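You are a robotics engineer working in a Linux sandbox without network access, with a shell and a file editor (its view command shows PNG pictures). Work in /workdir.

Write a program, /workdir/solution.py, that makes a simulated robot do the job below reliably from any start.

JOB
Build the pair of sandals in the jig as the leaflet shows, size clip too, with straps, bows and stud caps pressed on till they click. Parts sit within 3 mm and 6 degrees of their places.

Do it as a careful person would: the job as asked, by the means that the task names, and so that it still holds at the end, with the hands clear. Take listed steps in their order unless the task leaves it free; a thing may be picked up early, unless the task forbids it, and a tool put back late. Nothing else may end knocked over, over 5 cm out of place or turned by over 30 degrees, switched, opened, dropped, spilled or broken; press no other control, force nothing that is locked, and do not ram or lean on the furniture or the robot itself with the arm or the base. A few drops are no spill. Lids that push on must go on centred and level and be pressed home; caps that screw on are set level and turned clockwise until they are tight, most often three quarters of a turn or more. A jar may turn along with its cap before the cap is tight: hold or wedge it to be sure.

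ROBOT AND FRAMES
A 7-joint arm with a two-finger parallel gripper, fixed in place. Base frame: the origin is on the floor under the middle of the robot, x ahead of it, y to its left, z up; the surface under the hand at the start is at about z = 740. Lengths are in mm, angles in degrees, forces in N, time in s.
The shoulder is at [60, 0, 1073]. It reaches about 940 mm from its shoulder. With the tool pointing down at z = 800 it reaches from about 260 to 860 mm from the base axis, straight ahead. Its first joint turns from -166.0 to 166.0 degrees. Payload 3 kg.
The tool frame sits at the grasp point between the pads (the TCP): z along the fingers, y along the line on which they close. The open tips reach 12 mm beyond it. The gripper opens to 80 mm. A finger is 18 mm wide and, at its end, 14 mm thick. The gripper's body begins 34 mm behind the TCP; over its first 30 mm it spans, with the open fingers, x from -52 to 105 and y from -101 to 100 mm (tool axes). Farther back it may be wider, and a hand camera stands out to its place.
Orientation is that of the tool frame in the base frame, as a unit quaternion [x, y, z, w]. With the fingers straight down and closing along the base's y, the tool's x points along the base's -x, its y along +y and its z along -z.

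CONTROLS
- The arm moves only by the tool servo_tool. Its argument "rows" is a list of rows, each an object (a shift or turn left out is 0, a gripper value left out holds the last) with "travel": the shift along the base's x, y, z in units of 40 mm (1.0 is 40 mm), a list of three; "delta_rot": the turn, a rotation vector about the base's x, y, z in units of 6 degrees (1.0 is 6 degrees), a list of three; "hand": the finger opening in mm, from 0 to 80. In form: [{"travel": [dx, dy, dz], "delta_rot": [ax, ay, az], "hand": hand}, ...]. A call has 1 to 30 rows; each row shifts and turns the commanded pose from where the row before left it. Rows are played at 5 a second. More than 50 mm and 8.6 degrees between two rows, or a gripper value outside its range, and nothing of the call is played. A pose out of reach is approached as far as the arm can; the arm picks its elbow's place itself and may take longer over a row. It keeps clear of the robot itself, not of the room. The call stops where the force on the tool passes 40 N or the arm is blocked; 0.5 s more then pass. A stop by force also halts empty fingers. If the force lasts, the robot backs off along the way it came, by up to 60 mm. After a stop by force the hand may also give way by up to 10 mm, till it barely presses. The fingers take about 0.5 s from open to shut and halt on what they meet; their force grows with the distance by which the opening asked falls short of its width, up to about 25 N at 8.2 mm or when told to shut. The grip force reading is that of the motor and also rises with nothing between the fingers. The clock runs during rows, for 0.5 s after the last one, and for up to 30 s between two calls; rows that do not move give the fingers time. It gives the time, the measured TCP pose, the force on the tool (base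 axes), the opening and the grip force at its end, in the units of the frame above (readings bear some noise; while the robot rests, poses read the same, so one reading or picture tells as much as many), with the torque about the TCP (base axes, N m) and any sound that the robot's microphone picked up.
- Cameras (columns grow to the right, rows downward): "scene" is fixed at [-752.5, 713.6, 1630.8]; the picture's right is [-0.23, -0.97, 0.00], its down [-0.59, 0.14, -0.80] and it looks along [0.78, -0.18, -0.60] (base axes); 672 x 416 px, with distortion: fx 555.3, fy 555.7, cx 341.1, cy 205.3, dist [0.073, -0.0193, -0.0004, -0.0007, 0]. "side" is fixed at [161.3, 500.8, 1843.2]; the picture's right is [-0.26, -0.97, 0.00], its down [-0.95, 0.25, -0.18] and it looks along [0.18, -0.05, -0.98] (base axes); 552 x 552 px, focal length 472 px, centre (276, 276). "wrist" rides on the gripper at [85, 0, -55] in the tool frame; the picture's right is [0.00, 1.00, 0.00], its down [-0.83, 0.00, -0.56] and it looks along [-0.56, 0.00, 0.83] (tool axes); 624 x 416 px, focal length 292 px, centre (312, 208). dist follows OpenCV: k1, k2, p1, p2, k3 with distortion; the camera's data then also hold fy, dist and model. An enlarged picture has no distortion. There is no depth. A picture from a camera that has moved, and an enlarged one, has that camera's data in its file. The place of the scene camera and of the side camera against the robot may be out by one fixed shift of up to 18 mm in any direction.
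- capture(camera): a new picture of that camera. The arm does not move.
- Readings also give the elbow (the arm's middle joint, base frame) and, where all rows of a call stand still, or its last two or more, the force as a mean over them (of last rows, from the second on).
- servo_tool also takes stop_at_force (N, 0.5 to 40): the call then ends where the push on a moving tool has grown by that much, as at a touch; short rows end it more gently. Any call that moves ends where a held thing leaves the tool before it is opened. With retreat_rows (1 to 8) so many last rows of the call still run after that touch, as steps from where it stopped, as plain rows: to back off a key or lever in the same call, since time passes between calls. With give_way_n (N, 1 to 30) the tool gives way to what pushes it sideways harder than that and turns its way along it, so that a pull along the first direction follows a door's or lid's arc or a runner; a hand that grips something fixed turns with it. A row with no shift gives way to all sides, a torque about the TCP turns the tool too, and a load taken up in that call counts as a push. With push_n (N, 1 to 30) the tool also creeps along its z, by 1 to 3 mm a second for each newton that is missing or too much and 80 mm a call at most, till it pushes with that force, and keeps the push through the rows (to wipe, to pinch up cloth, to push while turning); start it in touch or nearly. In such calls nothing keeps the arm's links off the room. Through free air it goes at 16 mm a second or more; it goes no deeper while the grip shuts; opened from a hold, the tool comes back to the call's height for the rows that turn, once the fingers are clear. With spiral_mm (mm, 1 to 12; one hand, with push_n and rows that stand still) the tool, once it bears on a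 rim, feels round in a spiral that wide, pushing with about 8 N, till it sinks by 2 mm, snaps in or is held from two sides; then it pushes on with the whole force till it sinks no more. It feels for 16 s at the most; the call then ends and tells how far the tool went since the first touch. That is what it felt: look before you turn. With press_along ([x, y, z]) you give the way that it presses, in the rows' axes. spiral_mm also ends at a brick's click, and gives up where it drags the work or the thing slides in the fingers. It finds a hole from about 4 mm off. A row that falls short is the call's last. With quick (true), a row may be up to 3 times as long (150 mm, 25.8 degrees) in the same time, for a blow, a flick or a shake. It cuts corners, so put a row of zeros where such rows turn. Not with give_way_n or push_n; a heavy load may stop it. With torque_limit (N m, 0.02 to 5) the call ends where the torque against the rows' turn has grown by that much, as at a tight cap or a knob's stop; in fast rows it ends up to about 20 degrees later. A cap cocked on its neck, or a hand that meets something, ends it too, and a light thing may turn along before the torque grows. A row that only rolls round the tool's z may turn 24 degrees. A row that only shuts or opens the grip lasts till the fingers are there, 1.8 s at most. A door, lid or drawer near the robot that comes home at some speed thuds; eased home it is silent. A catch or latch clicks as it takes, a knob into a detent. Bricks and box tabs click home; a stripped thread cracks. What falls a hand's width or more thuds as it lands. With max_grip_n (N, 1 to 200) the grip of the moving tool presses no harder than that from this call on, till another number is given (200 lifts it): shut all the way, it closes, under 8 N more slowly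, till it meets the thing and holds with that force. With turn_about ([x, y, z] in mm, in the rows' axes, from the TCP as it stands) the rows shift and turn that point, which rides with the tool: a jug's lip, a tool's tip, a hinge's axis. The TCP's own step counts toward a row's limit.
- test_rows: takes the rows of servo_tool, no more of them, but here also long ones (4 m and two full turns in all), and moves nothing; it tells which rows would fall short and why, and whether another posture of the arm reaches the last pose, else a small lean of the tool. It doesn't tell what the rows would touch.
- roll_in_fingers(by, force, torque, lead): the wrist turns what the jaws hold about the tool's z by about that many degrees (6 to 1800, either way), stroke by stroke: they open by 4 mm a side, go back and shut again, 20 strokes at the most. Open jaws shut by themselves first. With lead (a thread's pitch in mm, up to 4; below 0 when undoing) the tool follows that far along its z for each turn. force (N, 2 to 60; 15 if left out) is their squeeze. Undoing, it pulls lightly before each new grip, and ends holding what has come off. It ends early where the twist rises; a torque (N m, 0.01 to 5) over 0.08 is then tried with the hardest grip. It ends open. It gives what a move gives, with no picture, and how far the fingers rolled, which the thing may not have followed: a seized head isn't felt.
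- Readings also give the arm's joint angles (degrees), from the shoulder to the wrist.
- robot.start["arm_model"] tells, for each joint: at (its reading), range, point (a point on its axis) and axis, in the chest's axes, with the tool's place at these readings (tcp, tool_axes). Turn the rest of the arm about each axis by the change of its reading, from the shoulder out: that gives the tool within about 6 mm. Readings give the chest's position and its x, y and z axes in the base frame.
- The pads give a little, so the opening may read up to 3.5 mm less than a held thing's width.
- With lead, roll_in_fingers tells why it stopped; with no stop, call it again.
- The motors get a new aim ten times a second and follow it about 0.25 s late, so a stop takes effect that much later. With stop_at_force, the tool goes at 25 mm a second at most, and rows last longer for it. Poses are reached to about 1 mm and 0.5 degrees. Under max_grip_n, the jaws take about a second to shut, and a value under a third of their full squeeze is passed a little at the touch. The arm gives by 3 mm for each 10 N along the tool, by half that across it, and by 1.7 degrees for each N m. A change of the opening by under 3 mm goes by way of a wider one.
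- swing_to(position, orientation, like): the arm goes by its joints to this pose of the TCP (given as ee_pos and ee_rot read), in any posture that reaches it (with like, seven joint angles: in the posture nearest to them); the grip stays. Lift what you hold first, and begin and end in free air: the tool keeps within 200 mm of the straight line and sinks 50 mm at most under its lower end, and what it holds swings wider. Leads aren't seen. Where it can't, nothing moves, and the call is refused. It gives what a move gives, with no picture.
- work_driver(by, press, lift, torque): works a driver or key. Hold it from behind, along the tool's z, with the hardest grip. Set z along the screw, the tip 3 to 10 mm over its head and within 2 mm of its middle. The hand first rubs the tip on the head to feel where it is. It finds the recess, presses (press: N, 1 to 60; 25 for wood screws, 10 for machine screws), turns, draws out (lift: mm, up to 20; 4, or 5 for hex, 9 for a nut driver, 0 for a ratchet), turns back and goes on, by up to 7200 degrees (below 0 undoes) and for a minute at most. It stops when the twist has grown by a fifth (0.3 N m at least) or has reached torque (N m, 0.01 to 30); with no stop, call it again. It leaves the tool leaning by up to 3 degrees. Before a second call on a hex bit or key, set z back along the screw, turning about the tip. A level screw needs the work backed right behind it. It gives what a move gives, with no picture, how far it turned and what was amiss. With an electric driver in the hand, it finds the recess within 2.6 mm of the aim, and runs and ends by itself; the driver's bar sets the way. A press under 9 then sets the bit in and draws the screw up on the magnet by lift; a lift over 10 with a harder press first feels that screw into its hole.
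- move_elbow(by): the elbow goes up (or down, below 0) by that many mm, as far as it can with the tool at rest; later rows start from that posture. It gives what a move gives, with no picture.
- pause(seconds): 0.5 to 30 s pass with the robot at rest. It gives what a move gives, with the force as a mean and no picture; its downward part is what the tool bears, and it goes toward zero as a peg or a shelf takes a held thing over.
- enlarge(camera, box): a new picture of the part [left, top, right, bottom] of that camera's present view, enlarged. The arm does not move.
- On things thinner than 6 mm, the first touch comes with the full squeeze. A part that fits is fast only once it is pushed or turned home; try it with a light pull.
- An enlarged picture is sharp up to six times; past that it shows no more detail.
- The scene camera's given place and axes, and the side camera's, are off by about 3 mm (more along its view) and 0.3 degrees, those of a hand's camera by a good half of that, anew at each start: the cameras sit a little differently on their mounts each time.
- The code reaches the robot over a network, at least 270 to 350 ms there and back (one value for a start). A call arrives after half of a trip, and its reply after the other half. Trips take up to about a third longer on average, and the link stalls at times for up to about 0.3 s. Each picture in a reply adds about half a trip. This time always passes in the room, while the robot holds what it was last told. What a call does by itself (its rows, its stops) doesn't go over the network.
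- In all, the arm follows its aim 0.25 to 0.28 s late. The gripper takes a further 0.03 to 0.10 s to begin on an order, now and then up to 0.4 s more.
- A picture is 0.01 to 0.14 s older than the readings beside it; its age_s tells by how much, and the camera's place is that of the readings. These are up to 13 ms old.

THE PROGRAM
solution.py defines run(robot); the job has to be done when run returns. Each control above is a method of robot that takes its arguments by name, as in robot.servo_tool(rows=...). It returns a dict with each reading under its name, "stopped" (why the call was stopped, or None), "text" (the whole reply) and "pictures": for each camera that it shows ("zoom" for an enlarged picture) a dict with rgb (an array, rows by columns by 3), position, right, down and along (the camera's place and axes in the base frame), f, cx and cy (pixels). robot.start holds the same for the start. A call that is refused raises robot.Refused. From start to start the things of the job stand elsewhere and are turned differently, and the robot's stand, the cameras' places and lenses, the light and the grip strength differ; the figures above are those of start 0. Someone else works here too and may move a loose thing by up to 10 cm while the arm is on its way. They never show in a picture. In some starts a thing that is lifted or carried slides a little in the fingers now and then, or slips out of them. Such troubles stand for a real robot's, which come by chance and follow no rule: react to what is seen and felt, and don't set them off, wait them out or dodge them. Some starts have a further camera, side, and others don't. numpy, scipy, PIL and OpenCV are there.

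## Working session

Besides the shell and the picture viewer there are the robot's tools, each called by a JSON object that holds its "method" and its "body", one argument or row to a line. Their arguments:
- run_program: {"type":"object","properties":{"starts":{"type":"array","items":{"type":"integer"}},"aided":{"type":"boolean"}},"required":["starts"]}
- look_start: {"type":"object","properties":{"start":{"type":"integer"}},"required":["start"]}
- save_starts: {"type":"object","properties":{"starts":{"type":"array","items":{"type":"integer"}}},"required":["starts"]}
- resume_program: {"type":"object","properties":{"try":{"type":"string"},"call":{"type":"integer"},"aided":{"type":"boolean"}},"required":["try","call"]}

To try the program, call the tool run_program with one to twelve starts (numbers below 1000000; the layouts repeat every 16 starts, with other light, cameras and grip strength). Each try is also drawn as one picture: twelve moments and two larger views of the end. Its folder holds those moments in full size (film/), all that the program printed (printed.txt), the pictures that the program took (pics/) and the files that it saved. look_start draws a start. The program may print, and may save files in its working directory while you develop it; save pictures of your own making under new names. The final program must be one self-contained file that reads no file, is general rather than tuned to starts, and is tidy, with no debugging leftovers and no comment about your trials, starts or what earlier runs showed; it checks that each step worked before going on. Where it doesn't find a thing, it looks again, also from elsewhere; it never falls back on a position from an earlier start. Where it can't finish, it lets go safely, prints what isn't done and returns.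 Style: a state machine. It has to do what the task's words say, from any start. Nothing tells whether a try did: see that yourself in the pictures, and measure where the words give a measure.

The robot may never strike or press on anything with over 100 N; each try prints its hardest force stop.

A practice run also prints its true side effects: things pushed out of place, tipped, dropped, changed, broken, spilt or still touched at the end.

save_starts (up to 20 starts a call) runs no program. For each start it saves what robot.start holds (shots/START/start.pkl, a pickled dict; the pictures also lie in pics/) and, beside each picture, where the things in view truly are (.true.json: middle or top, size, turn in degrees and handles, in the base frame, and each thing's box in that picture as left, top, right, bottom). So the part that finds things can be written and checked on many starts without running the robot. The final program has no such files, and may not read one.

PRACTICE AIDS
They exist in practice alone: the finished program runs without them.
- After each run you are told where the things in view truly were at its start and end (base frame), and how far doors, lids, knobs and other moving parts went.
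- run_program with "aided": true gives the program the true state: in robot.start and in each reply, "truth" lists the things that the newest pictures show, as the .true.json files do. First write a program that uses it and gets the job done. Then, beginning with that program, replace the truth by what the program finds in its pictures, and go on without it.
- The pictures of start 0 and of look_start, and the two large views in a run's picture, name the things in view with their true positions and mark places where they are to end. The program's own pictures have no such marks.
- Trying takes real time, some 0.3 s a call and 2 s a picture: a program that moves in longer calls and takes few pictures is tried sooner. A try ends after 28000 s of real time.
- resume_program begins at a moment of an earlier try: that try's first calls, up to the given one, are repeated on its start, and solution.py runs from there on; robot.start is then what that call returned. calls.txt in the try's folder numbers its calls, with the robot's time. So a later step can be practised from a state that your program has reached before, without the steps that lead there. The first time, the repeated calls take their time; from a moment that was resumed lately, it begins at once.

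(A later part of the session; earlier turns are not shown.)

```bash
cd /workdir; cat src/e_machine.py
```

```text
# ---------------------------------------------------------------- the state machine

class State(Enum):
    FIND_JIG = auto()
    CALIBRATE = auto()
    SURVEY = auto()
    CHOOSE = auto()
    LOCATE = auto()
    PICK = auto()
    LAY_DOWN = auto()
    CARRY = auto()
    INSERT = auto()
    VERIFY = auto()
    RECOVER = auto()
    PARK = auto()
    DONE = auto()


def describe(step):
    return f"{'left' if step.side == LEFT else 'right'} {step.shape.name}"


def report(*words):
    print(*words)


class Builder:
    """One method for each state; each does its work and gives the next state."""

    TABLE = 740.
    GOOD_FIT = .45
    TRIES_PER_STEP = 18
    PRESSES = 4

    def __init__(self, robot):
        self.robot, self.hand = robot, Hand(robot)
        self.bench = None
        self.loose, self.built, self.misses = [], {}, []
        self.part = self.sighted = self.hold = self.in_hand = None
        self.to_seat = False
        self.tries = self.surveys = self.troubles = 0

    def run(self, state):
        while state is not State.DONE:
            try:
                state = getattr(self, state.name.lower())()
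            except (Trouble, self.robot.Refused) as trouble:
                report(f'{state.name.lower()}: {trouble}')
                self.troubles += 1
                state = State.DONE if state is State.PARK else State.RECOVER if self.troubles < 40 else State.PARK
        left = [describe(step) for step in STEPS if (step.shape, step.side) not in self.built]
        report('Not done: ' + ', '.join(left) if left else 'Both sandals are built.')

    # ------------------------------------------------------------ what is known

    @property
    def step(self):
        return next((step for step in STEPS if (step.shape, step.side) not in self.built), None)

    def seat(self, step):
        """Where a step's part belongs, by the last sight of the part that takes it."""
        if step.host is JIG:
            return self.bench.jig @ step.seat
        if (step.host, step.side) in self.built:
            return self.built[step.host, step.side].frame @ step.seat
        return self.seat(next(s for s in STEPS if s.shape is step.host and s.side == step.side)) @ step.seat

    def terrain(self, without=None):
        return Terrain(self.bench, [part for part in [*self.loose, *self.built.values()] if part is not without])

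    def planner(self):
        shape = self.part.shape
        step = min((step for step in STEPS if step.shape is shape), key=lambda step: (shape, step.side) in self.built)
        return Planner(self.hand.arm, self.terrain(self.part), shape, self.seat(step), self.hand.can_reach)

    def lookalikes(self, part):
        """The solids of other things that a part's outline could be mixed up with."""
        return solids_of(other for other in self.built.values()
                         if other is not part and other.shape.colour == part.shape.colour)

    def views_of(self, point, radius, count, part=None):
        hand, terrain, views = self.hand, self.terrain(), []
        for tool in hand.viewpoints(point, radius, count, self.terrain(part), self.tries - 1):
            hand.travel(tool, terrain)
            hand.spread(80)
            views.append(hand.look(point, radius))
        return views

    # ------------------------------------------------------------ getting to know the bench

    def find_jig(self):
        hand = self.hand
        first = hand.arm.bearing(hand.frame[:3, 3])
        hand.spread(80)
        hand.rise(max(self.TABLE + 380 - hand.frame[2, 3], 1), 38)
        views = []
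        for bearing in first + np.array([0, 35, -35, 70, -70, 105, -105]):
            camera = hand.arm.shoulder * (1, 1, 0) + apply(turn(z=bearing), (450, 0, self.TABLE + 500))
            hand.follow(hand.arm.sweep(hand.frame, hand.aiming(camera, bearing, 18))[1:])
            views.append(hand.look())
            pixels = np.vstack([view.rgb[view.layer('open') > 0][::7] for view in views])
            bright = cv2.threshold(pixels[:, 0].copy(), 0, 1, cv2.THRESH_OTSU)[0]
            hand.eye.table_colour = np.median(pixels[pixels[:, 0] > bright], axis=0)
            match = find_jig(views[-1], self.TABLE)
            if match and match.score > .6 and sample(views[-1].layer('open'), views[-1].project(match.frame[:3, 3])):
                self.bench = Bench(match.frame)
                return State.CALIBRATE
        self.tries += 1
        return State.FIND_JIG if self.tries < 2 else State.PARK

    def calibrate(self):
        hand, jig, terrain, views = self.hand, self.bench.jig, self.terrain(), []
        middle = apply(jig, (0, 0, JIG_TOP))
        bearing = hand.arm.bearing(middle)
        for spin, pitch, distance in ((0, 30, 400), (-70, 5, 300), (-60, 34, 250), (0, 0, 290), (0, 30, 240),
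                                      (75, 34, 250), (80, 5, 300), (150, 30, 330)):
            sight = apply(turn(z=bearing + spin) @ DOWN @ turn(y=pitch + 10 - 34), UP)
            hand.travel(hand.within_reach(hand.aiming(middle - distance * sight, bearing + spin, pitch)), terrain)
            views.append(hand.look(middle, 150 if views else 400))
        strips = apply(jig, np.column_stack(grid(range(-90, 91, 4), [*range(-200, -120, 4), *range(120, 160, 4)], 0)))
        pixels = views[0].project(strips)
        pixels = pixels[sample(views[0].layer('open'), pixels, False) > 0]
        hand.eye.table_colour = np.median(sample(views[0].rgb, pixels), axis=0)
        jig = calibrate(hand.eye, jig, views)
        if refine(JIG, jig, views, LEVEL, 1).score < .6:
            hand.eye.mount, self.bench = np.eye(4), None
            raise Trouble('the jig does not fit its pictures')
        self.bench = Bench(jig)
        return State.SURVEY

    def survey(self):
        """Looks over the whole bench, from other places each time, and lists the loose parts."""
        hand, bench, terrain, views = self.hand, self.bench, self.terrain(), []
        dx, dy, height = [(0, 0, 330), (40, -35, 350), (-45, 25, 310)][self.surveys % 3]
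        stations = [(-330, -170, 20), (-110, -200, 20), (110, -150, 20), (330, -200, 20),
                    (420, 100, 15), (280, 20, 10), (110, -20, 10), (-90, 40, 10), (-250, 110, 15), (-380, -10, 10)]
        for x, y, pitch in stations:
            tool = hand.aiming(np.array([x + dx, y + dy, height]), 90, pitch)
            hand.travel(hand.within_reach(bench.jig @ tool), terrain)
            hand.spread(80)
            views.append(hand.look())
        self.surveys += 1
        self.tries += 1
        bench.chart_table(views)
        before, self.loose = self.loose, []
        for family in FAMILIES:
            wanted = sum(step.shape in family and (step.shape, step.side) not in self.built for step in STEPS)
            if not wanted:
                continue
            search = Search(views, bench, self.lookalikes(Part(family[0], None)))
            matches = search.find(family, 3)
            parts = [Part(match.shape, match.frame) for match in sorted(matches, key=self.doubt)]
            for part in list(filter(bench.bears, parts))[:wanted]:
                same = [old for old in before if old.shape in family and norm(old.middle - part.middle) < 5]
                part.hemmed_in = part.shape.radius < 25 and bench.near_jig(part)
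                self.loose.append(same[0] if same and same[0].sure else part)
        bench.chart_fixtures(views, [*self.loose, *self.built.values()])
        return State.CHOOSE

    def doubt(self, match):
        """A match counts for less far from the jig, and where a close look has found nothing."""
        middle = match.shape.middle(match.frame)
        remoteness = max(norm(middle - self.bench.jig[:3, 3]) - 430, 0) / 600
        return remoteness + .2 * sum(norm(middle - miss) < 20 for miss in self.misses) - match.score

    # ------------------------------------------------------------ picking

    def choose(self):
        """Takes the next step's part, after any that is in the way or that the sandals would shut in."""
        step, sighted, self.sighted = self.step, self.sighted, None
        if step is None or self.tries > self.TRIES_PER_STEP:
            return State.PARK
        kin = [part for part in self.loose
               if part.shape is step.shape or part.shape in family_of(step.shape) and not part.sure]
        if not kin:
            return State.SURVEY
        wanted = min(kin, key=lambda part: (part.failures + 1.5 * (part.shape is not step.shape), part is not sighted,
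                                            norm(part.middle - self.seat(step)[:3, 3])))
        in_way = [part for part in self.loose if part is not wanted and part.failures < 2
                  and (self.bench.on_jig(part) or wanted.failures > 1 and self.crowds(part, wanted)
                       or part.hemmed_in and step.shape is TOE_STRAP)]
        self.to_seat = not in_way
        self.part = in_way[0] if in_way else wanted
        return State.PICK if self.part is sighted else State.LOCATE

    @staticmethod
    def crowds(part, other):
        return not part.shape.side and norm(part.middle - other.middle) < part.shape.radius + other.shape.radius + 25

    def locate(self):
        """Looks at the chosen part closely, to learn what it is and just how it lies."""
        part = self.part
        self.tries += 1
        views = self.views_of(part.middle, part.shape.radius + 14, 3, part)
        search = Search(views, self.bench, self.lookalikes(part))
        match = max((search.match(shape, part.middle, 12 if shape.radius < 25 else 4) for shape in family_of(part.shape)),
                    key=lambda match: match.score)
        if match.score < self.GOOD_FIT:
            report(f'The {part.shape.name} is not where it was seen.')
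            part.sure = False
            self.misses.append(part.middle)
            return State.SURVEY
        self.sighted = part if norm(match.shape.middle(match.frame) - part.middle) < 10 else None
        part.shape, part.frame, part.sure = match.shape, match.frame, True
        if part.hemmed_in:
            finished = Terrain(self.bench, [Part(step.shape, self.seat(step)) for step in STEPS])
            part.hemmed_in = len(Planner(self.hand.arm, finished, part.shape, None, None).any_grips(part.frame)) < 4
        return State.CHOOSE

    def pick(self):
        hand, part, shape = self.hand, self.part, self.part.shape
        grip, self.to_seat = self.planner().choose(part.frame, self.to_seat)
        part.failures += 1
        if grip is None:
            report(f'There is no way to grip the {shape.name} as it lies.')
            return State.CHOOSE
        self.hold, way = grip.hold, way_out(grip.tool)
        tips = apply(grip.tool, Terrain.fingers(grip.hold.opening))[:, 2].min()
        above = pose(way * (apply(part.frame, shape.corners)[:, 2].max() + 8 - tips) / way[2])
        hand.spread(grip.hold.opening)
        hand.travel(above @ grip.tool, self.terrain())
        hand.settle(above @ grip.tool)
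        view = hand.look(part.middle, shape.radius + 10)
        if refine(shape, part.frame, [view], [.3] * 6, 1, [view.clear_of(self.lookalikes(part))]).score < .25:
            report(f'The {shape.name} has moved.')
            return State.CHOOSE
        hand.follow([pose(way * 3) @ grip.tool], 4, guard=6)
        hand.follow([grip.tool], 1, guard=5)
        if not hand.near(grip.tool, 2, 1.5):
            raise Trouble('the fingers met something')
        if not hand.pinch(grip.hold.width):
            hand.spread(grip.hold.opening)
            raise Trouble('the fingers did not get the part')
        self.in_hand = self.centred(inv(hand.frame) @ grip.tool @ inv(grip.grasp))
        self.loose.remove(part)
        if hand.rise(16, 3, guard=14):
            hand.spread(grip.hold.opening)
            raise Trouble('the part does not come free')
        return State.CARRY if self.to_seat else State.LAY_DOWN

    def centred(self, in_hand):
        """A part's pose in the tool frame once the pads have squared and centred it."""
        axis = (in_hand @ turn(z=self.hold.spin))[:3, 1]
        point = apply(in_hand, self.hold.point)
        return shift(y=-point[1]) @ about(point, turn(*tipping(axis, np.array([0, np.sign(axis[1]), 0])))) @ in_hand

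    def measure_in_hand(self):
        """Looks how the part sits between the fingers; it may have slid or swung since the last look."""
        hand, shape = self.hand, self.part.shape
        view = hand.look(shape.middle(hand.frame @ self.in_hand), shape.radius + 8)
        clear = [view.clear_of(self.lookalikes(self.part), fingers=shape.radius > 25)]

        def fit(in_hand, spread, reach):
            return refine(shape, view.tool @ in_hand, [view], spread, reach, clear, view.tool[:3, :3])

        best = fit(self.in_hand, (.25, .4, .25, .4, .7, .7), 1.5)
        point = apply(self.in_hand, self.hold.point)
        starts = [self.in_hand] + [about(point, turn(y=angle)) @ self.in_hand for angle in (-30, -12, 12, 30)]
        starts += [shift(x, 0, z) @ self.in_hand for x, z in ((0, 5), (0, -5), (5, 0), (-5, 0))]
        slid = max((fit(start, (4, .5, 4, 1, 10, 1.5), 4) for start in starts), key=lambda match: match.score)
        if slid.score > best.score + .04:
            best = slid
        if best.score > .3:
            self.in_hand = inv(view.tool) @ best.frame
        return best.score > .3

    def carry_to(self, tool):
        self.hand.travel(tool, self.terrain(), apply(self.in_hand, self.part.shape.skin))

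    def lay_down(self):
        """Lays the held part on a free piece of table, to be gripped anew."""
        hand, part = self.hand, self.part
        self.measure_in_hand()
        tool = self.planner().lay_down([Grip(0, self.hold, hand.frame, inv(self.in_hand))])[2]
        if tool is None:
            tool = part.frame @ inv(self.in_hand)
        frame = tool @ self.in_hand
        self.carry_to(shift(z=14) @ tool)
        self.measure_in_hand()
        tool = frame @ inv(self.in_hand)
        hand.follow([shift(z=10) @ tool], 5, guard=6)
        hand.follow([shift(z=-1) @ tool], 1, guard=3)
        part.frame = hand.frame @ self.in_hand
        self.loose.append(part)
        self.let_go()
        part.failures = 0
        return State.CHOOSE

    def let_go(self):
        self.hand.spread(self.hold.opening)
        self.hand.rise(30)

    # ------------------------------------------------------------ seating

    def carry(self):
        """Brings the part over its seat, if the grip still allows it to be seated."""
        self.measure_in_hand()
        tool = self.planner().seated_tool(inv(self.in_hand), self.hold, 1.5)
        if tool is None:
            return State.LAY_DOWN
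        self.carry_to(shift(z=self.step.depth + 12) @ tool)
        return State.INSERT

    def insert(self):
        """Lines the part up by sight and presses it in; where it won't go, lifts it and lines it up again."""
        hand, step = self.hand, self.step
        for _ in range(self.PRESSES):
            if not self.measure_in_hand():
                break
            tool = step.shape.twin_nearest(self.seat(step), hand.frame @ self.in_hand) @ inv(self.in_hand)
            if self.terrain().lift_to_grip(tool[None], self.hold)[0][0] > 2 or np.isinf(hand.arm.strain(tool)):
                break
            hand.settle(shift(z=step.depth + 4) @ tool)
            if self.press(tool[2, 3]):
                self.part.frame = hand.frame @ self.in_hand
                self.built[step.shape, step.side] = self.part
                self.let_go()
                return State.VERIFY
            hand.follow([hand.at_height(tool[2, 3] + step.depth + 8)], 3, guard=14)
        return State.LAY_DOWN

    def press(self, home):
        """Pushes straight down and, where the part rides up, feels round; tells whether it went home."""
        hand, step = self.hand, self.step

        def is_home():
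            return hand.heard('snap', 'click') or not step.clicks and hand.frame[2, 3] < home + .45 * min(step.depth, 4)

        hand.sounds.clear()
        hand.follow([hand.at_height(home - 4)], 1, guard=6)
        if not is_home() and hand.frame[2, 3] > home + 1.2:
            hand.feel_in(8)
        if not is_home() and hand.frame[2, 3] < home + step.depth - 1:
            hand.follow([hand.at_height(home - 7)], 1, guard=12)
        return is_home()

    def verify(self):
        """Looks at the sandal: is the new part in its place, and just where do its parts stand now?"""
        part = self.part
        side = next(side for (_, side), other in self.built.items() if other is part)
        views = self.views_of(apply(self.bench.jig @ POCKET[side], (0, -3, 28)), 84, 2)
        steps = [step for step in STEPS if step.side == side and (step.shape, side) in self.built]
        top_sole = [step for step in steps if step.shape.side][-1]
        for step in steps:
            shape, other = step.shape, self.built[step.shape, side]
            if shape.side and step is not top_sole:
                continue
            in_front = solids_of(p for p in self.built.values() if p is not other and not p.shape.side
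                                 and (shape.radius > 25 or p.shape.colour == shape.colour))
            clear = [view.clear_of(in_front) for view in views]
            seat = self.seat(step)
            spread = (1, 1, .5, .3, .3, 1) if shape.side else (1, 1, 1, 3, 2, 3)
            match = refine(shape, seat if other is part else other.frame, views, spread, 2.5, clear)
            distance, angle = shape.apart(match.frame, seat)
            if match.score > .4 and distance < 2.5 and angle < 5:
                other.frame = match.frame
            elif other is part:
                report(f'The {describe(step)} is not in its place.')
                del self.built[shape, side]
                self.loose.append(part)
                return State.CHOOSE
        self.tries = 0
        return State.CHOOSE

    # ------------------------------------------------------------ ending

    def recover(self):
        """After trouble: frees the hand and looks at everything afresh."""
        hand = self.hand
        hand.rise(40, 6, guard=20)
        if hand.held_width:
            return State.LAY_DOWN
        return State.FIND_JIG if self.bench is None else State.SURVEY if self.surveys else State.CALIBRATE

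    def park(self):
        hand = self.hand
        if hand.held_width:
            hand.follow([shift(z=self.bench.table - hand.frame[2, 3]) @ hand.frame], 2, guard=3)
            self.let_go()
        if self.bench:
            clear = self.bench.jig @ hand.aiming(np.array([0, -230, 330]), 90, 0)
            hand.travel(hand.within_reach(clear), self.terrain())
        return State.DONE


def run(robot):
    Builder(robot).run(State.FIND_JIG)
```

```bash
cd /workdir; cat dev/u.py dev/v.py dev/o.sh dev/ed.py dev/x1.py; ls runs; ls runs/015_start6 | head -20
```

```text
import sys,pickle,time
sys.path.insert(0,'/workdir/dev')
from core import *
from mont import mont
np.set_printoptions(suppress=True,precision=2,linewidth=170)
def ypr(T): return Rotation.from_matrix(T[:3,:3]).as_euler('ZXY',degrees=True)
def draw(view,items,reach=1.5,g=.75,clear=None):
    im=(255*(view.rgb[...,::-1]/255)**g).astype(np.uint8)
    for shape,T in items:
        e=trace(shape,T,view,view.layer('open') if clear is None else clear,reach)
        uv=np.round(view.project(e.points)).astype(int).clip(0,view.size-1);gr=view.grain(shape.middle(T))
        ok=e.found&(abs(e.offsets*gr)<2*(.12+.3*gr))
        im[uv[ok,1],uv[ok,0]]=(0,255,0);im[uv[~ok,1],uv[~ok,0]]=(0,0,255)
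        if gr<.5: im[uv[ok,1],uv[ok,0]-1]=(0,255,0);im[uv[~ok,1],uv[~ok,0]-1]=(0,0,255)
    return im
import glob,warnings
warnings.simplefilter('ignore')
SH={(s.name,s.side):s for f in FAMILIES for s in f}
class Log:
    def __init__(s,d):
        s.d=glob.glob(f'/workdir/runs/{d}')[0];s.E=[];f=open(s.d+'/log.pkl','rb')
        while 1:
            try: s.E.append(pickle.load(f))
            except Exception: break
        s.states=[e for e in s.E if e['kind']=='state'];s.eye=Eye();s.eye.mount=s.states[-1]['mount'];s.eye.table_colour=s.states[-1]['colour']
        s.raw=[e for e in s.E if e['kind']=='view'];s.start=s.E[0]['start'];s.arm=Arm(s.start);s.jig=s.states[-1]['jig']
    def view(s,n):
        e=s.raw[n];return View({**e['pic'],'rgb':cv2.imdecode(e['pic']['rgb'],1)},s.eye,e['opening'])
    def state(s,call,name=None): return [e for e in s.states if e['call']<=call and name in(None,e['name'])][-1]
    def builder(s,call,name=None):
        e=s.state(call,name)
        if 'frozen' in e:
            b=_thaw(s.E,[k for k,x in enumerate(s.E) if x is e][0]);b.e=e;b.hand.can_reach=lambda T:True;return b
        b=Builder.__new__(Builder);b.bench=Bench(e['jig']);B=[x for x in s.E if x['kind']=='bench' and x['call']<=call]
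        if B: b.bench.fixed=B[-1]['fixed'].astype(np.float32);b.bench.usable=B[-1]['usable']
        b.loose=[Part(SH[n,sd],T,su) for n,sd,T,su in e['parts'][0]];b.built={(SH[n,sd],k):Part(SH[n,sd],T) for n,sd,T,k in e['parts'][1]}
        if e['part']:
            b.part=next((p for p in [*b.loose,*b.built.values()] if np.allclose(p.frame,e['part'][2])),Part(SH[e['part'][:2]],e['part'][2]))
        b.in_hand=e['in_hand'];b.hold=e['hold'] and Hold(*e['hold']);b.e=e;return b

def hmap(T,box=None,pts=()):
    im=cv2.applyColorMap(np.clip(T.exact*2.2,0,255).astype(np.uint8),cv2.COLORMAP_JET);im[T.bench.usable==0]//=2
    for p in pts: cv2.circle(im,tuple(T.bench.cells(p).astype(int).tolist()),8,(255,255,255))
    return im[::-1].copy()
__all__=[k for k in globals() if not k.startswith("__")]
from u import *
# v.py run view[:call] ...   draws the parts as known at the state at that call
L=None;ims=[];lab=[]
for a in sys.argv[1:]:
    if '_' in a: L=Log(a);continue
    n,_,c=a.partition(':');v=L.view(int(n));I=[]
    if c=='h': e=[e for e in L.E if e['kind']=='inhand' and e['view']==int(n)][0];I=[(_SH[e['shape']],v.tool@e['after'])]
    elif c: b=L.builder(int(c));I=[(p.shape,p.frame) for p in [*b.loose,*b.built.values()]]
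    ims.append(draw(v,I,clear=v.clear_of(fingers=c!='h')));lab.append(n)
mont(ims,min(4,len(ims)),size=(468,312) if len(ims)>3 else (624,416),labels=lab)
#!/bin/bash
# o.sh run pattern before after [max]
grep -v "\] \(PICK\|CARRY\|INSERT\)$" /workdir/runs/$1/out.txt | grep -m${5:-1} -B$3 -A$4 -- "$2" | cut -c1-${W:-190}
def sub(f,a,b):
    import glob
    f=glob.glob('/workdir/src/'+f+'_*.py')[0]
    s=open(f).read();assert s.count(a)==1,(f,a,s.count(a));open(f,'w').write(s.replace(a,b))
def between(f,a,b,new):
    import glob
    f=glob.glob('/workdir/src/'+f+'_*.py')[0]
    s=open(f).read();assert s.count(a)==1,(f,a,s.count(a));i=s.index(a);j=s.index(b,i+len(a)) if b else len(s);open(f,'w').write(s[:i]+new+s[j:])
RESUME=('012_start1',147)
def EXPERIMENT(b,robot):
    hand,step=b.hand,b.step
    b.measure_in_hand(); seat=b.seat(step)
    def cam(): hand.look(hand.frame[:3,3],5); return hand.frame
    T0=cam()
    for k,(row,opt) in enumerate([({'travel':[0,0,-1/40]},{}),({'travel':[0,0,1/40]},{}),({'travel':[0,0,-1/40]},{'stop_at_force':7}),({'travel':[0,0,1/40]},{'stop_at_force':7})]*2+[({'travel':[.1/40,0,0]},{})]*3+[({'travel':[.6/40,0,0]},{}),({'travel':[-.4/40,0,0]},{}),({'delta_rot':[0,0,.1/6]},{}),({'delta_rot':[0,0,.3/6]},{})]):
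        hand.play([row]*5+[hand.STILL],**opt); T=cam(); say(row,opt,_f(T[:3,3]-T0[:3,3],2),_f(turn_between(T0,T),2))
    def tru():
        hand.look(); return ' '.join(f"{_f(t['centre'],0)} {t['yaw']}" for t in N['truth'] if 'outsole' in t['name'] and norm(t['centre']-seat[:3,3])<30)
    for dx,dy,dz in ((0,0,0),(1.5,0,0),(0,1.5,0),(0,0,1),(-1,-1,-.7)):
        b.measure_in_hand(); tool=seat@shift(dx,dy)@turn(z=dz)@inv(b.in_hand); hand.settle(shift(z=step.depth+3)@tool); a=off(b); t=hand.reading['clock']
        hand.play([hand.STILL]*3,push_n=8,spiral_mm=3,press_along=[0,0,-1])
        say((dx,dy,dz),a,'->',off(b),'%.1fs'%(hand.reading['clock']-t),hand.reading['wrist_force'],tru()); b.measure_in_hand(); say('   ',off(b))
        hand.follow([shift(z=tool[2,3]+step.depth+8-hand.frame[2,3])@hand.frame],3,guard=14)
002_start3
003_start3
004_start3
005_start3
006_start3
007_start3
008_start3
009_start0
009_start1
009_start10
009_start13
009_start14
009_start15
009_start6
009_start9
010_start0
011_start0
012_start1
013_start1
014_start10
014_start13
014_start14
014_start15
014_start2
014_start4
014_start5
014_start6
014_start7
015_start0
015_start14
015_start15
015_start6
calls.txt
film
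film.png
log.pkl
out.txt
pics
printed.txt
solution.py
```

```bash
cd /workdir; cut -c1-220 runs/015_start6/out.txt | head -150
```

```text
[c0 v1] FIND_JIG
[c3 v2] CALIBRATE
  jig 545.3,430.8,740.3/-45.2,0.1,0 mount 0.6,0.2,-0.7/0.2,0.2,-0.1 [191. 173. 144.]
[c19 v10] SURVEY
  outsL(165,-82,30) outsR(-153,-88,30) midsR(255,-80,26) midsL(-243,-87,26) footL(345,-79,22) footR(-334,-85,22) toe (342,157,22) heel(-105,144,8)t49 toe (-35,147,22) inst(241,75,34) heel(50,98,15)t33 inst(-244,66,34) bo
[c39 v20] LOCATE left outsole | heel strap try 1 59s
  -> heel 58.8,122.1,1.7/-20.2,32.3,0.2  toe :0.16 inst:0.14 heel:0.64 
[c45 v23] PICK
  grip cost 0 spin 90 pad 0,4 lean 3 strain 0 VIA 1s
[c54 v24] LAY_DOWN
[c63 v26] LOCATE left outsole | outsole try 2 90s
  -> outsL 164.9,-79.6,19.1/1,-0.1,0  outsL:0.79 outsR:0.50 
[c70 v29] PICK
  grip cost 5 spin 90 pad 0,10 lean 0 strain 0  1s
[c81 v30] CARRY
[c84 v31] INSERT
  press True aim 0.5,0.3,6.6/0,0,-0.3 end 0.7,-0.3,-0.6/0.1,0.1,-0.3
[c90 v32] VERIFY
  seen outsL 0.79 0.5,-0.4,-0.9/-0.1,0.3,-0.4
[c95 v34] LOCATE right outsole | outsole try 0 116s
  -> outsR -153.2,-85.7,19.3/-1.4,0,0.1  outsL:0.52 outsR:0.82 
[c101 v37] PICK
  grip cost 5 spin 90 pad 0,10 lean 0 strain 0  0s
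[c113 v38] CARRY
[c116 v39] INSERT
    c120 spiral [1.2, -1.0, -3.5] the force on the tool passed its limit F -1.2,-0.6,1.7 w 49.4
  press True aim -0.1,-0.1,7/0.2,-0.1,0.1 end 0.6,-0.1,-1.6/0,-0.1,0.2
[c122 v40] VERIFY
  seen outsR 0.78 0.3,0.7,-1.3/-0.1,0.3,0.7
[c127 v42] LOCATE left midsole | midsole try 0 147s
  -> midsL -243.1,-83.9,20/-1.2,-0.1,0.1  midsL:0.78 midsR:0.71 
[c133 v45] PICK
  grip cost 0 spin 90 pad 0,5 lean 0 strain 0  0s
[c142 v46] CARRY
[c145 v47] INSERT
    c151 spiral [-0.1, -0.1, -15.5] it sank and bears again, or is held fr F 0.1,0.1,0.2 w 49.4
  press True aim 0.2,-0.5,21.6/0.2,0.3,-0.3 end 0.3,0.1,0.9/0.1,-0.4,-0.4
[c153 v48] VERIFY
  seen midsL 0.84 -0.5,0.5,0.7/0,-0.1,-0.4
[c158 v50] LOCATE right midsole | midsole try 0 175s
  -> midsR 254.7,-78,19.6/1,0,0.1  midsL:0.65 midsR:0.73 
[c164 v53] PICK
  grip cost 1 spin 90 pad 0,5 lean 0 strain 0  1s
[c173 v54] CARRY
[c176 v55] INSERT
    c181 spiral [-0.8, -0.6, -15.9] it sank and bears again, or is held fr F 0,-0.7,1.4 w 49.7
  press True aim 0.1,0.5,20.1/0.1,0.1,0.1 end 0,0.4,1.4/-0.1,0.4,0.2
[c183 v56] VERIFY
  seen midsR 0.80 -0.1,0.8,0.3/0.1,-0.1,0.3
[c188 v58] LOCATE left footbed | footbed try 0 202s
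  -> footL 344.7,-76.3,19.6/1,0,0.1  footL:0.88 footR:0.76 
[c194 v61] PICK
  grip cost 4 spin 90 pad 0,10 lean 0 strain 0  0s
[c205 v62] CARRY
[c208 v63] INSERT
    c212 spiral [-0.7, -2.6, -4.1] it sank and bears again, or is held fr F 1,0.8,0.8 w 49.0
  press True aim 0,0,7.8/-0.1,-0.1,0.2 end 1.2,-1.8,-0.2/-0.1,-0.1,1.2
[c214 v64] VERIFY
  seen footL 0.82 1.1,-1.4,0.2/0,0,0.8
[c219 v66] LOCATE right footbed | footbed try 0 239s
  -> footR -333.2,-82.4,20/-1.3,-0.1,0.1  footL:0.76 footR:0.88 
[c225 v69] PICK
  grip cost 6 spin 90 pad 4,9 lean 0 strain 0  0s
[c234 v70] CARRY
[c237 v71] INSERT
    c242 spiral [-2.4, -2.0, -4.2] it sank and bears again, or is held fr F -0.2,2.1,1.4 w 49.8
  press True aim -0.2,0,8/-0.5,0.1,0 end 0.2,-2.4,1/0.3,0.6,0.3
[c244 v72] VERIFY
  seen footR 0.82 -0.4,-2,0.1/0,0,0.3
[c249 v74] LOCATE left toe strap | bow try 0 277s
  -> bow 49.4,-138.4,0.1/169.1,0.1,-0.1  bow:0.65 
[c255 v77] LOCATE left toe strap | toe strap try 1 282s
  -> toe  -35.6,146.6,-0.7/172.5,0.2,0  toe :0.66 inst:0.11 heel:0.10 
[c261 v80] PICK
  grip cost 5 spin 90 pad -4,5 lean 10 strain 0  1s
[c271 v81] CARRY
[c274 v82] INSERT
  press True snap aim 0.2,0.5,17.7/0.3,0,0 end -0.1,-0.1,-0.3/0,0.1,0
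[c280 v83] VERIFY
  seen footL 0.85 1,-1.7,0.4/0,0,0.6 | toe  0.69 -0.4,-0.2,0/-0.6,0.6,0.1
[c285 v85] LOCATE right toe strap | toe strap try 0 315s
  -> toe  342.2,157.4,-1/35.2,-0.1,0  toe :0.88 inst:0.12 heel:0.10 
[c291 v88] PICK
  grip cost 18 spin 0 pad 0,4 lean 35 strain 7  1s
[c303 v89] CARRY
[c307 v90] INSERT
  press True snap aim -0.1,0.3,17.5/0.1,0,-0.3 end -0.3,-0.3,-0.3/0.1,-0.5,-0.3
[c312 v91] VERIFY
  seen footR 0.80 0,-2.1,0.1/-0.1,0,0.2 | toe  0.69 -0.2,0.1,1.3/0,-0.1,-0.1
[c317 v93] LOCATE left instep strap | instep strap try 0 357s
  -> inst -244.5,65.6,5.5/5.1,-0.1,0.1  toe :0.36 inst:0.67 heel:0.10 
[c323 v96] PICK
  grip cost 0 spin 90 pad 0,4 lean 0 strain 0  1s
[c332 v97] CARRY
[c335 v98] INSERT
  press True snap aim 0.6,0.2,18.5/0,0,-0.1 end 0.4,0.3,-0.3/-0.3,-0.2,-0.1
[c340 v99] VERIFY
  seen footL 0.83 1.4,-1.6,0.3/0.1,-0.1,0.8 | inst 0.73 0.2,0.1,0.1/-0.4,-0.3,-0.1
[c345 v101] LOCATE right instep strap | instep strap try 0 387s
  -> inst 240.2,74.6,5.3/-179.6,0.1,0  toe :0.21 inst:0.59 heel:0.12 
[c351 v104] PICK
  grip cost 1 spin 90 pad 0,4 lean 5 strain 0  1s
[c361 v105] CARRY
[c364 v106] INSERT
  press True snap aim -0.1,-0.2,18.5/-0.2,0.1,-0.2 end 0.4,0.7,1.1/-0.2,0.1,-0.4
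[c369 v107] VERIFY
  seen footR 0.82 -0.1,-1.9,0.9/0,-0.1,0.1 | inst 0.69 0.5,0.2,-0.3/-0.2,-0.4,-0.7
[c374 v109] LOCATE left heel strap | heel strap try 0 418s
  -> heel -134.3,146.1,2.4/85.3,49,0  toe :0.16 inst:0.14 heel:0.71 
[c380 v112] PICK
  grip cost 14 spin 90 pad 1,8 lean 14 strain 1 VIA 1s
[c390 v113] LAY_DOWN
[c399 v115] LOCATE left heel strap | heel strap try 1 442s
  -> heel -449.8,34.5,2.5/65.3,49,0.1  toe :0.25 inst:0.19 heel:0.73 
[c406 v118] PICK
  grip cost 3 spin 90 pad 0,4 lean 19 strain 1  1s
[c417 v119] CARRY
[c420 v120] INSERT
  press True snap aim -0.3,-0.1,18.6/-0.3,-0.2,-0.1 end -0.4,1,1/0,-0.2,-0.1
[c427 v121] VERIFY
  seen footL 0.74 0.7,-0.8,0.2/0.1,-0.1,0.6 | heel 0.77 0,0.7,0.8/0.7,0.2,0.1
[c432 v123] LOCATE right heel strap | heel strap try 0 480s
  -> heel 370.2,-174.2,2.7/24.9,49,0.3  toe :0.22 inst:0.11 heel:0.67 
[c438 v126] PICK
  grip cost 4 spin 90 pad 0,4 lean 19 strain 1  1s
[c449 v127] CARRY
[c452 v128] INSERT
  press True snap aim 0.1,-0.3,18.3/0.2,0.2,0.1 end 0,0.3,0.8/0.2,0.1,0.2
[c457 v129] VERIFY
  seen footR 0.79 -0.9,-2,0.9/0.1,-0.1,-0.2 | heel 0.80 0.2,0.4,0.5/0.2,0,-0.1
[c462 v131] LOCATE left bow | bow try 0 513s
  -> bow 49.2,-138,-0.3/169.3,0.1,0  bow:0.69 
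[c468 v134] PICK
  grip cost 9 spin 90 pad 1,9 lean 15 strain 3  1s
[c479 v135] CARRY
[c482 v136] INSERT
  v136 in hand True 0.55/0.61 moved 0.9,-0.1,-0.3/0.4,6.4,0.3 w 31.3 TRUTH d=-0.2,0.4,0 yaw -46.0 tilt 1
[c483 v137] LAY_DOWN
  v137 in hand True 0.60/0.62 moved 0,0,0/0.1,-0.3,0.1 w 31.3 TRUTH d=-0.2,0.5,-0.1 yaw -46.0 tilt 1
  v138 in hand True 0.82/0.89 moved -0.3,0.1,-0.1/-0.3,-5.2,-0.3 w 31.3 
[c492 v139] LOCATE left bow | bow try 1 541s
  -> bow 259.6,166.3,-0.7/139,0.1,0.1  bow:0.87 
[c499 v142] PICK
  grip cost 17 spin 90 pad -4,10 lean 30 strain 7  1s
[c510 v143] CARRY
[c513 v144] INSERT
  press True snap aim -0.1,-0.3,8.2/0,0.2,-0.2 end -0.2,-0.1,0.3/-0.3,0.1,0
[c518 v145] VERIFY
  seen footL 0.72 1.2,-1,0.2/0,0,0.7 | bow 0.82 -0.3,0,0.1/1.2,-1,-0.3
[c524 v147] LOCATE right bow | bow try 0 574s
```

```bash
cd /workdir; cut -c1-200 runs/015_start6/out.txt | sed -n 150,215p; cat runs/015_start6/printed.txt | head; python3 dev/v.py 015_start6 136:h 137:h 138:h 144:h
```

```text
[c524 v147] LOCATE right bow | bow try 0 574s
  -> bow 384.4,-201.9,-0.1/84.8,0,0  bow:0.65 
[c530 v150] PICK
  grip cost 3 spin 90 pad 0,8 lean 0 strain 0  1s
[c540 v151] CARRY
  v151 in hand True 0.84/0.90 moved -1.9,-0.1,0.5/-0.1,0.5,0.1 w 31.2 
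[c543 v152] INSERT
  press True snap aim 0.6,-0.6,7.5/0,-0.2,0.2 end 0.3,-0.7,1/0,-0.1,0.2
[c549 v153] VERIFY
  seen footR 0.82 -0.3,-2.2,1.3/0.2,-0.3,-0.2 | bow 0.77 0.4,-1,0.6/0,3.3,0.9
[c554 v155] LOCATE left stud cap | stud cap try 0 601s
  -> stud -283,-190.8,8.6/-133.9,0.1,179.9  stud:0.61 size:0.26 TRUTH d=0.4,0.2,2.9 yaw 88.0 tilt 0
[c560 v158] PICK
  grip cost 14 spin 90 pad -6,11 lean 40 strain 1 VIA 3s
[c575 v159] LAY_DOWN
  v159 in hand True 0.60/0.91 moved -0.3,-0.1,0.8/-0.1,5.4,0 w 13.5 TRUTH d=0.1,-0.5,3.4 yaw 88.0 tilt 0
  v160 in hand True 0.59/0.90 moved -0.3,0,0.8/0,4.9,0.1 w 13.5 TRUTH d=3.5,-0.8,2.3 yaw 91.0 tilt 67
[c586 v161] LOCATE left stud cap | stud cap try 1 633s
  -> stud 196.1,-223.7,8.5/-114.2,0,179.9  stud:0.65 size:0.28 TRUTH d=105.1,-73.8,3.9 yaw 81.0 tilt 90
[c593 v164] PICK
  grip cost 14 spin 90 pad -6,11 lean 40 strain 0 VIA 3s
[c605 v165] LAY_DOWN
  v165 in hand True 0.58/0.90 moved -0.1,-0.1,-2.2/0,-15.8,0.5 w 13.1 TRUTH d=104.5,-72.4,-13.7 yaw 81.0 tilt 90
  v166 in hand True 0.73/0.89 moved -1.4,0,2.6/-0.3,17.7,0.4 w 13.1 TRUTH d=482.9,-469.7,-12.9 yaw 81.0 tilt 90
[c617 v167] LOCATE left stud cap | stud cap try 2 669s
  -> stud -361.1,-179.3,7.1/146.9,77.7,68.9  stud:0.75 size:0.32 TRUTH d=465.5,-505.8,-0.8 yaw 81.0 tilt 90
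[c625 v170] LOCATE left stud cap | stud cap try 3 676s
  -> stud -366.6,-171.9,7/55.5,89.9,-20.9  stud:0.56 size:0.29 TRUTH d=466,-503.9,-0.1 yaw 81.0 tilt 90
[c631 v173] PICK
  grip None VIA 0s
!! There is no way to grip the stud cap as it lies.
[c631 v173] LOCATE left stud cap | stud cap try 4 683s
  -> stud 324.6,-199,6.6/-53.4,89.9,-1.5  stud:0.61 size:0.27 TRUTH d=2.5,-1,0 yaw 81.0 tilt 90
[c637 v176] PICK
  grip cost 24 spin 90 pad -2,10 lean 25 strain 7  2s
[c649 v177] CARRY
  v177 in hand True 0.71/0.91 moved -0.4,-0.1,-0.3/-0.1,8.5,0 w 13.0 TRUTH d=1.8,-0.7,0.6 yaw 81.0 tilt 90
[c653 v178] INSERT
  v178 in hand True 0.90/0.91 moved 0.2,0,0/0,0.1,0 w 13.0 TRUTH d=-0.6,0.6,-1.8 yaw -136.0 tilt 171
    c657 spiral [4.9, -8.0, -5.8] it sank and bears again, or is held fr F 0.5,-1.2,2 w 12.9
  press False aim -0.9,-0.2,8.6/-0.2,-0.1,0.3 end 0.3,-11,-3.8/-0.2,-0.4,0.4
  v179 in hand True 0.62/0.82 moved -0.2,0,2/-0.1,-7.2,0.8 w 12.9 TRUTH d=-1.7,1.1,1.2 yaw -132.0 tilt 155
    c664 spiral [2.9, -6.8, -5.2] it sank and bears again, or is held fr F 0.2,-1.2,1.4 w 12.7
  press False aim 0.5,0.3,7.5/-0.4,0,-0.2 end 0.6,-7.1,-3/-0.6,0.3,-0.7
  v180 in hand True 0.64/0.70 moved 0,0,1.8/-0.5,3.1,0.2 w 12.7 TRUTH d=-1.4,2.3,3.5 yaw -127.0 tilt 154
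  press False aim 0.2,0.2,7.6/0.1,0,0.1 end 0.6,2.2,-2.1/0,-0.2,0.2
  v181 in hand True 0.62/0.84 moved 5.3,0,-4.2/0.1,19.9,-0.2 w 12.8 TRUTH d=-1.1,1.2,-1.5 yaw -122.0 tilt 168
[c673 v182] LAY_DOWN
  v182 in hand True 0.66/0.86 moved 0.4,0,-0.1/0.1,4.5,-0.3 w 12.8 TRUTH d=-1.1,1.2,-2 yaw -122.0 tilt 168
  v183 in hand True 0.58/0.87 moved -1.2,0,-0.7/0,-34.9,-0.2 w 12.8 TRUTH d=1,0,-0.1 yaw 116.0 tilt 130
    c682 {'stops so far': '2, the hardest at 40 N', 'stopped in row 6': 'the force on the tool passed its limit at 40 N (the readings are from after the stop); the commanded pose is n'} F 0,0.4,-0.3 w
[c685 v184] LOCATE left stud cap | stud cap try 5 788s
  -> stud 321.6,-207.6,3.1/36.8,0,0  stud:0.60 size:0.28 TRUTH d=0.2,0,-3.2 yaw 131.0 tilt 180
[c692 v187] PICK
  grip cost 2 spin 90 pad 0,6 lean 0 strain 0  1s
[c704 v188] CARRY
  v188 in hand True 0.71/0.75 moved -1.1,-0.1,1.1/0.2,-7.2,0 w 13.4 TRUTH d=-1.3,0.5,-1.5 yaw 131.0 tilt 180
[c707 v189] INSERT
  v189 in hand True 0.73/0.75 moved 0.1,0,0/0,0,0 w 13.4 TRUTH d=-1,-0.6,-2 yaw 173.0 tilt 173
    c712 spiral [1.0, 8.0, -5.3] it sank and bears again, or is held fr F 0.6,0,0.9 w 12.9
  press False aim -0.2,0.3,7.6/0.4,0.2,-0.3 end -5.7,9.8,-0.7/0,0.4,-0.2
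  v190 in hand True 0.62/0.63 moved -0.3,-0.1,-0.7/0,-0.4,0.1 w 12.9 TRUTH d=-1.1,-1,-1.7 yaw 170.0 tilt 173
    c719 spiral [-3.6, -12.1, -4.2] F -0.7,2.8,7.3 w 12.9
  press False aim -0.6,0.4,8.3/0.1,-0.1,0.3 end 7.1,-12.3,-6.2/0.2,0.5,1.8
  v191 in hand True 0.57/0.62 moved 0.2,0.1,-0.3/0.7,-3.1,0.1 w 12.8 TRUTH d=-0.7,-0.8,-2 yaw 171.0 tilt 173
    c728 spiral [-9.1, -16.7, -41.6] it sank and bears again, or is held fr F 0.2,-1.1,1 w 12.8
Not done: left stud cap, right stud cap, left size clip
```

View /workdir/pics/a.png

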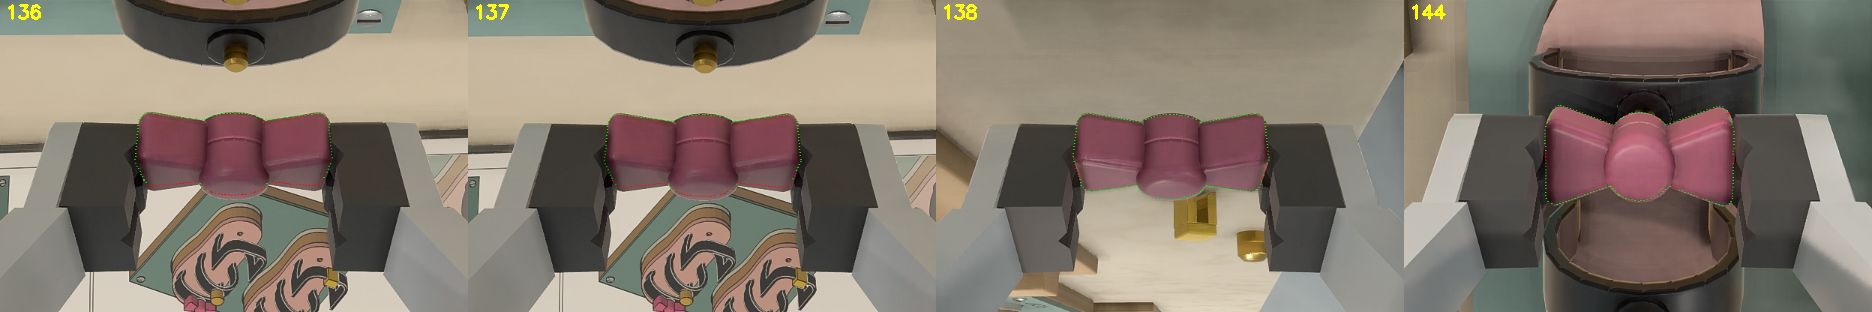

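```bash
cd /workdir; python3 dev/v.py 015_start6 155 156 157 158 159 160 184 185 186 187 188 189
```

```text
(no output)
```

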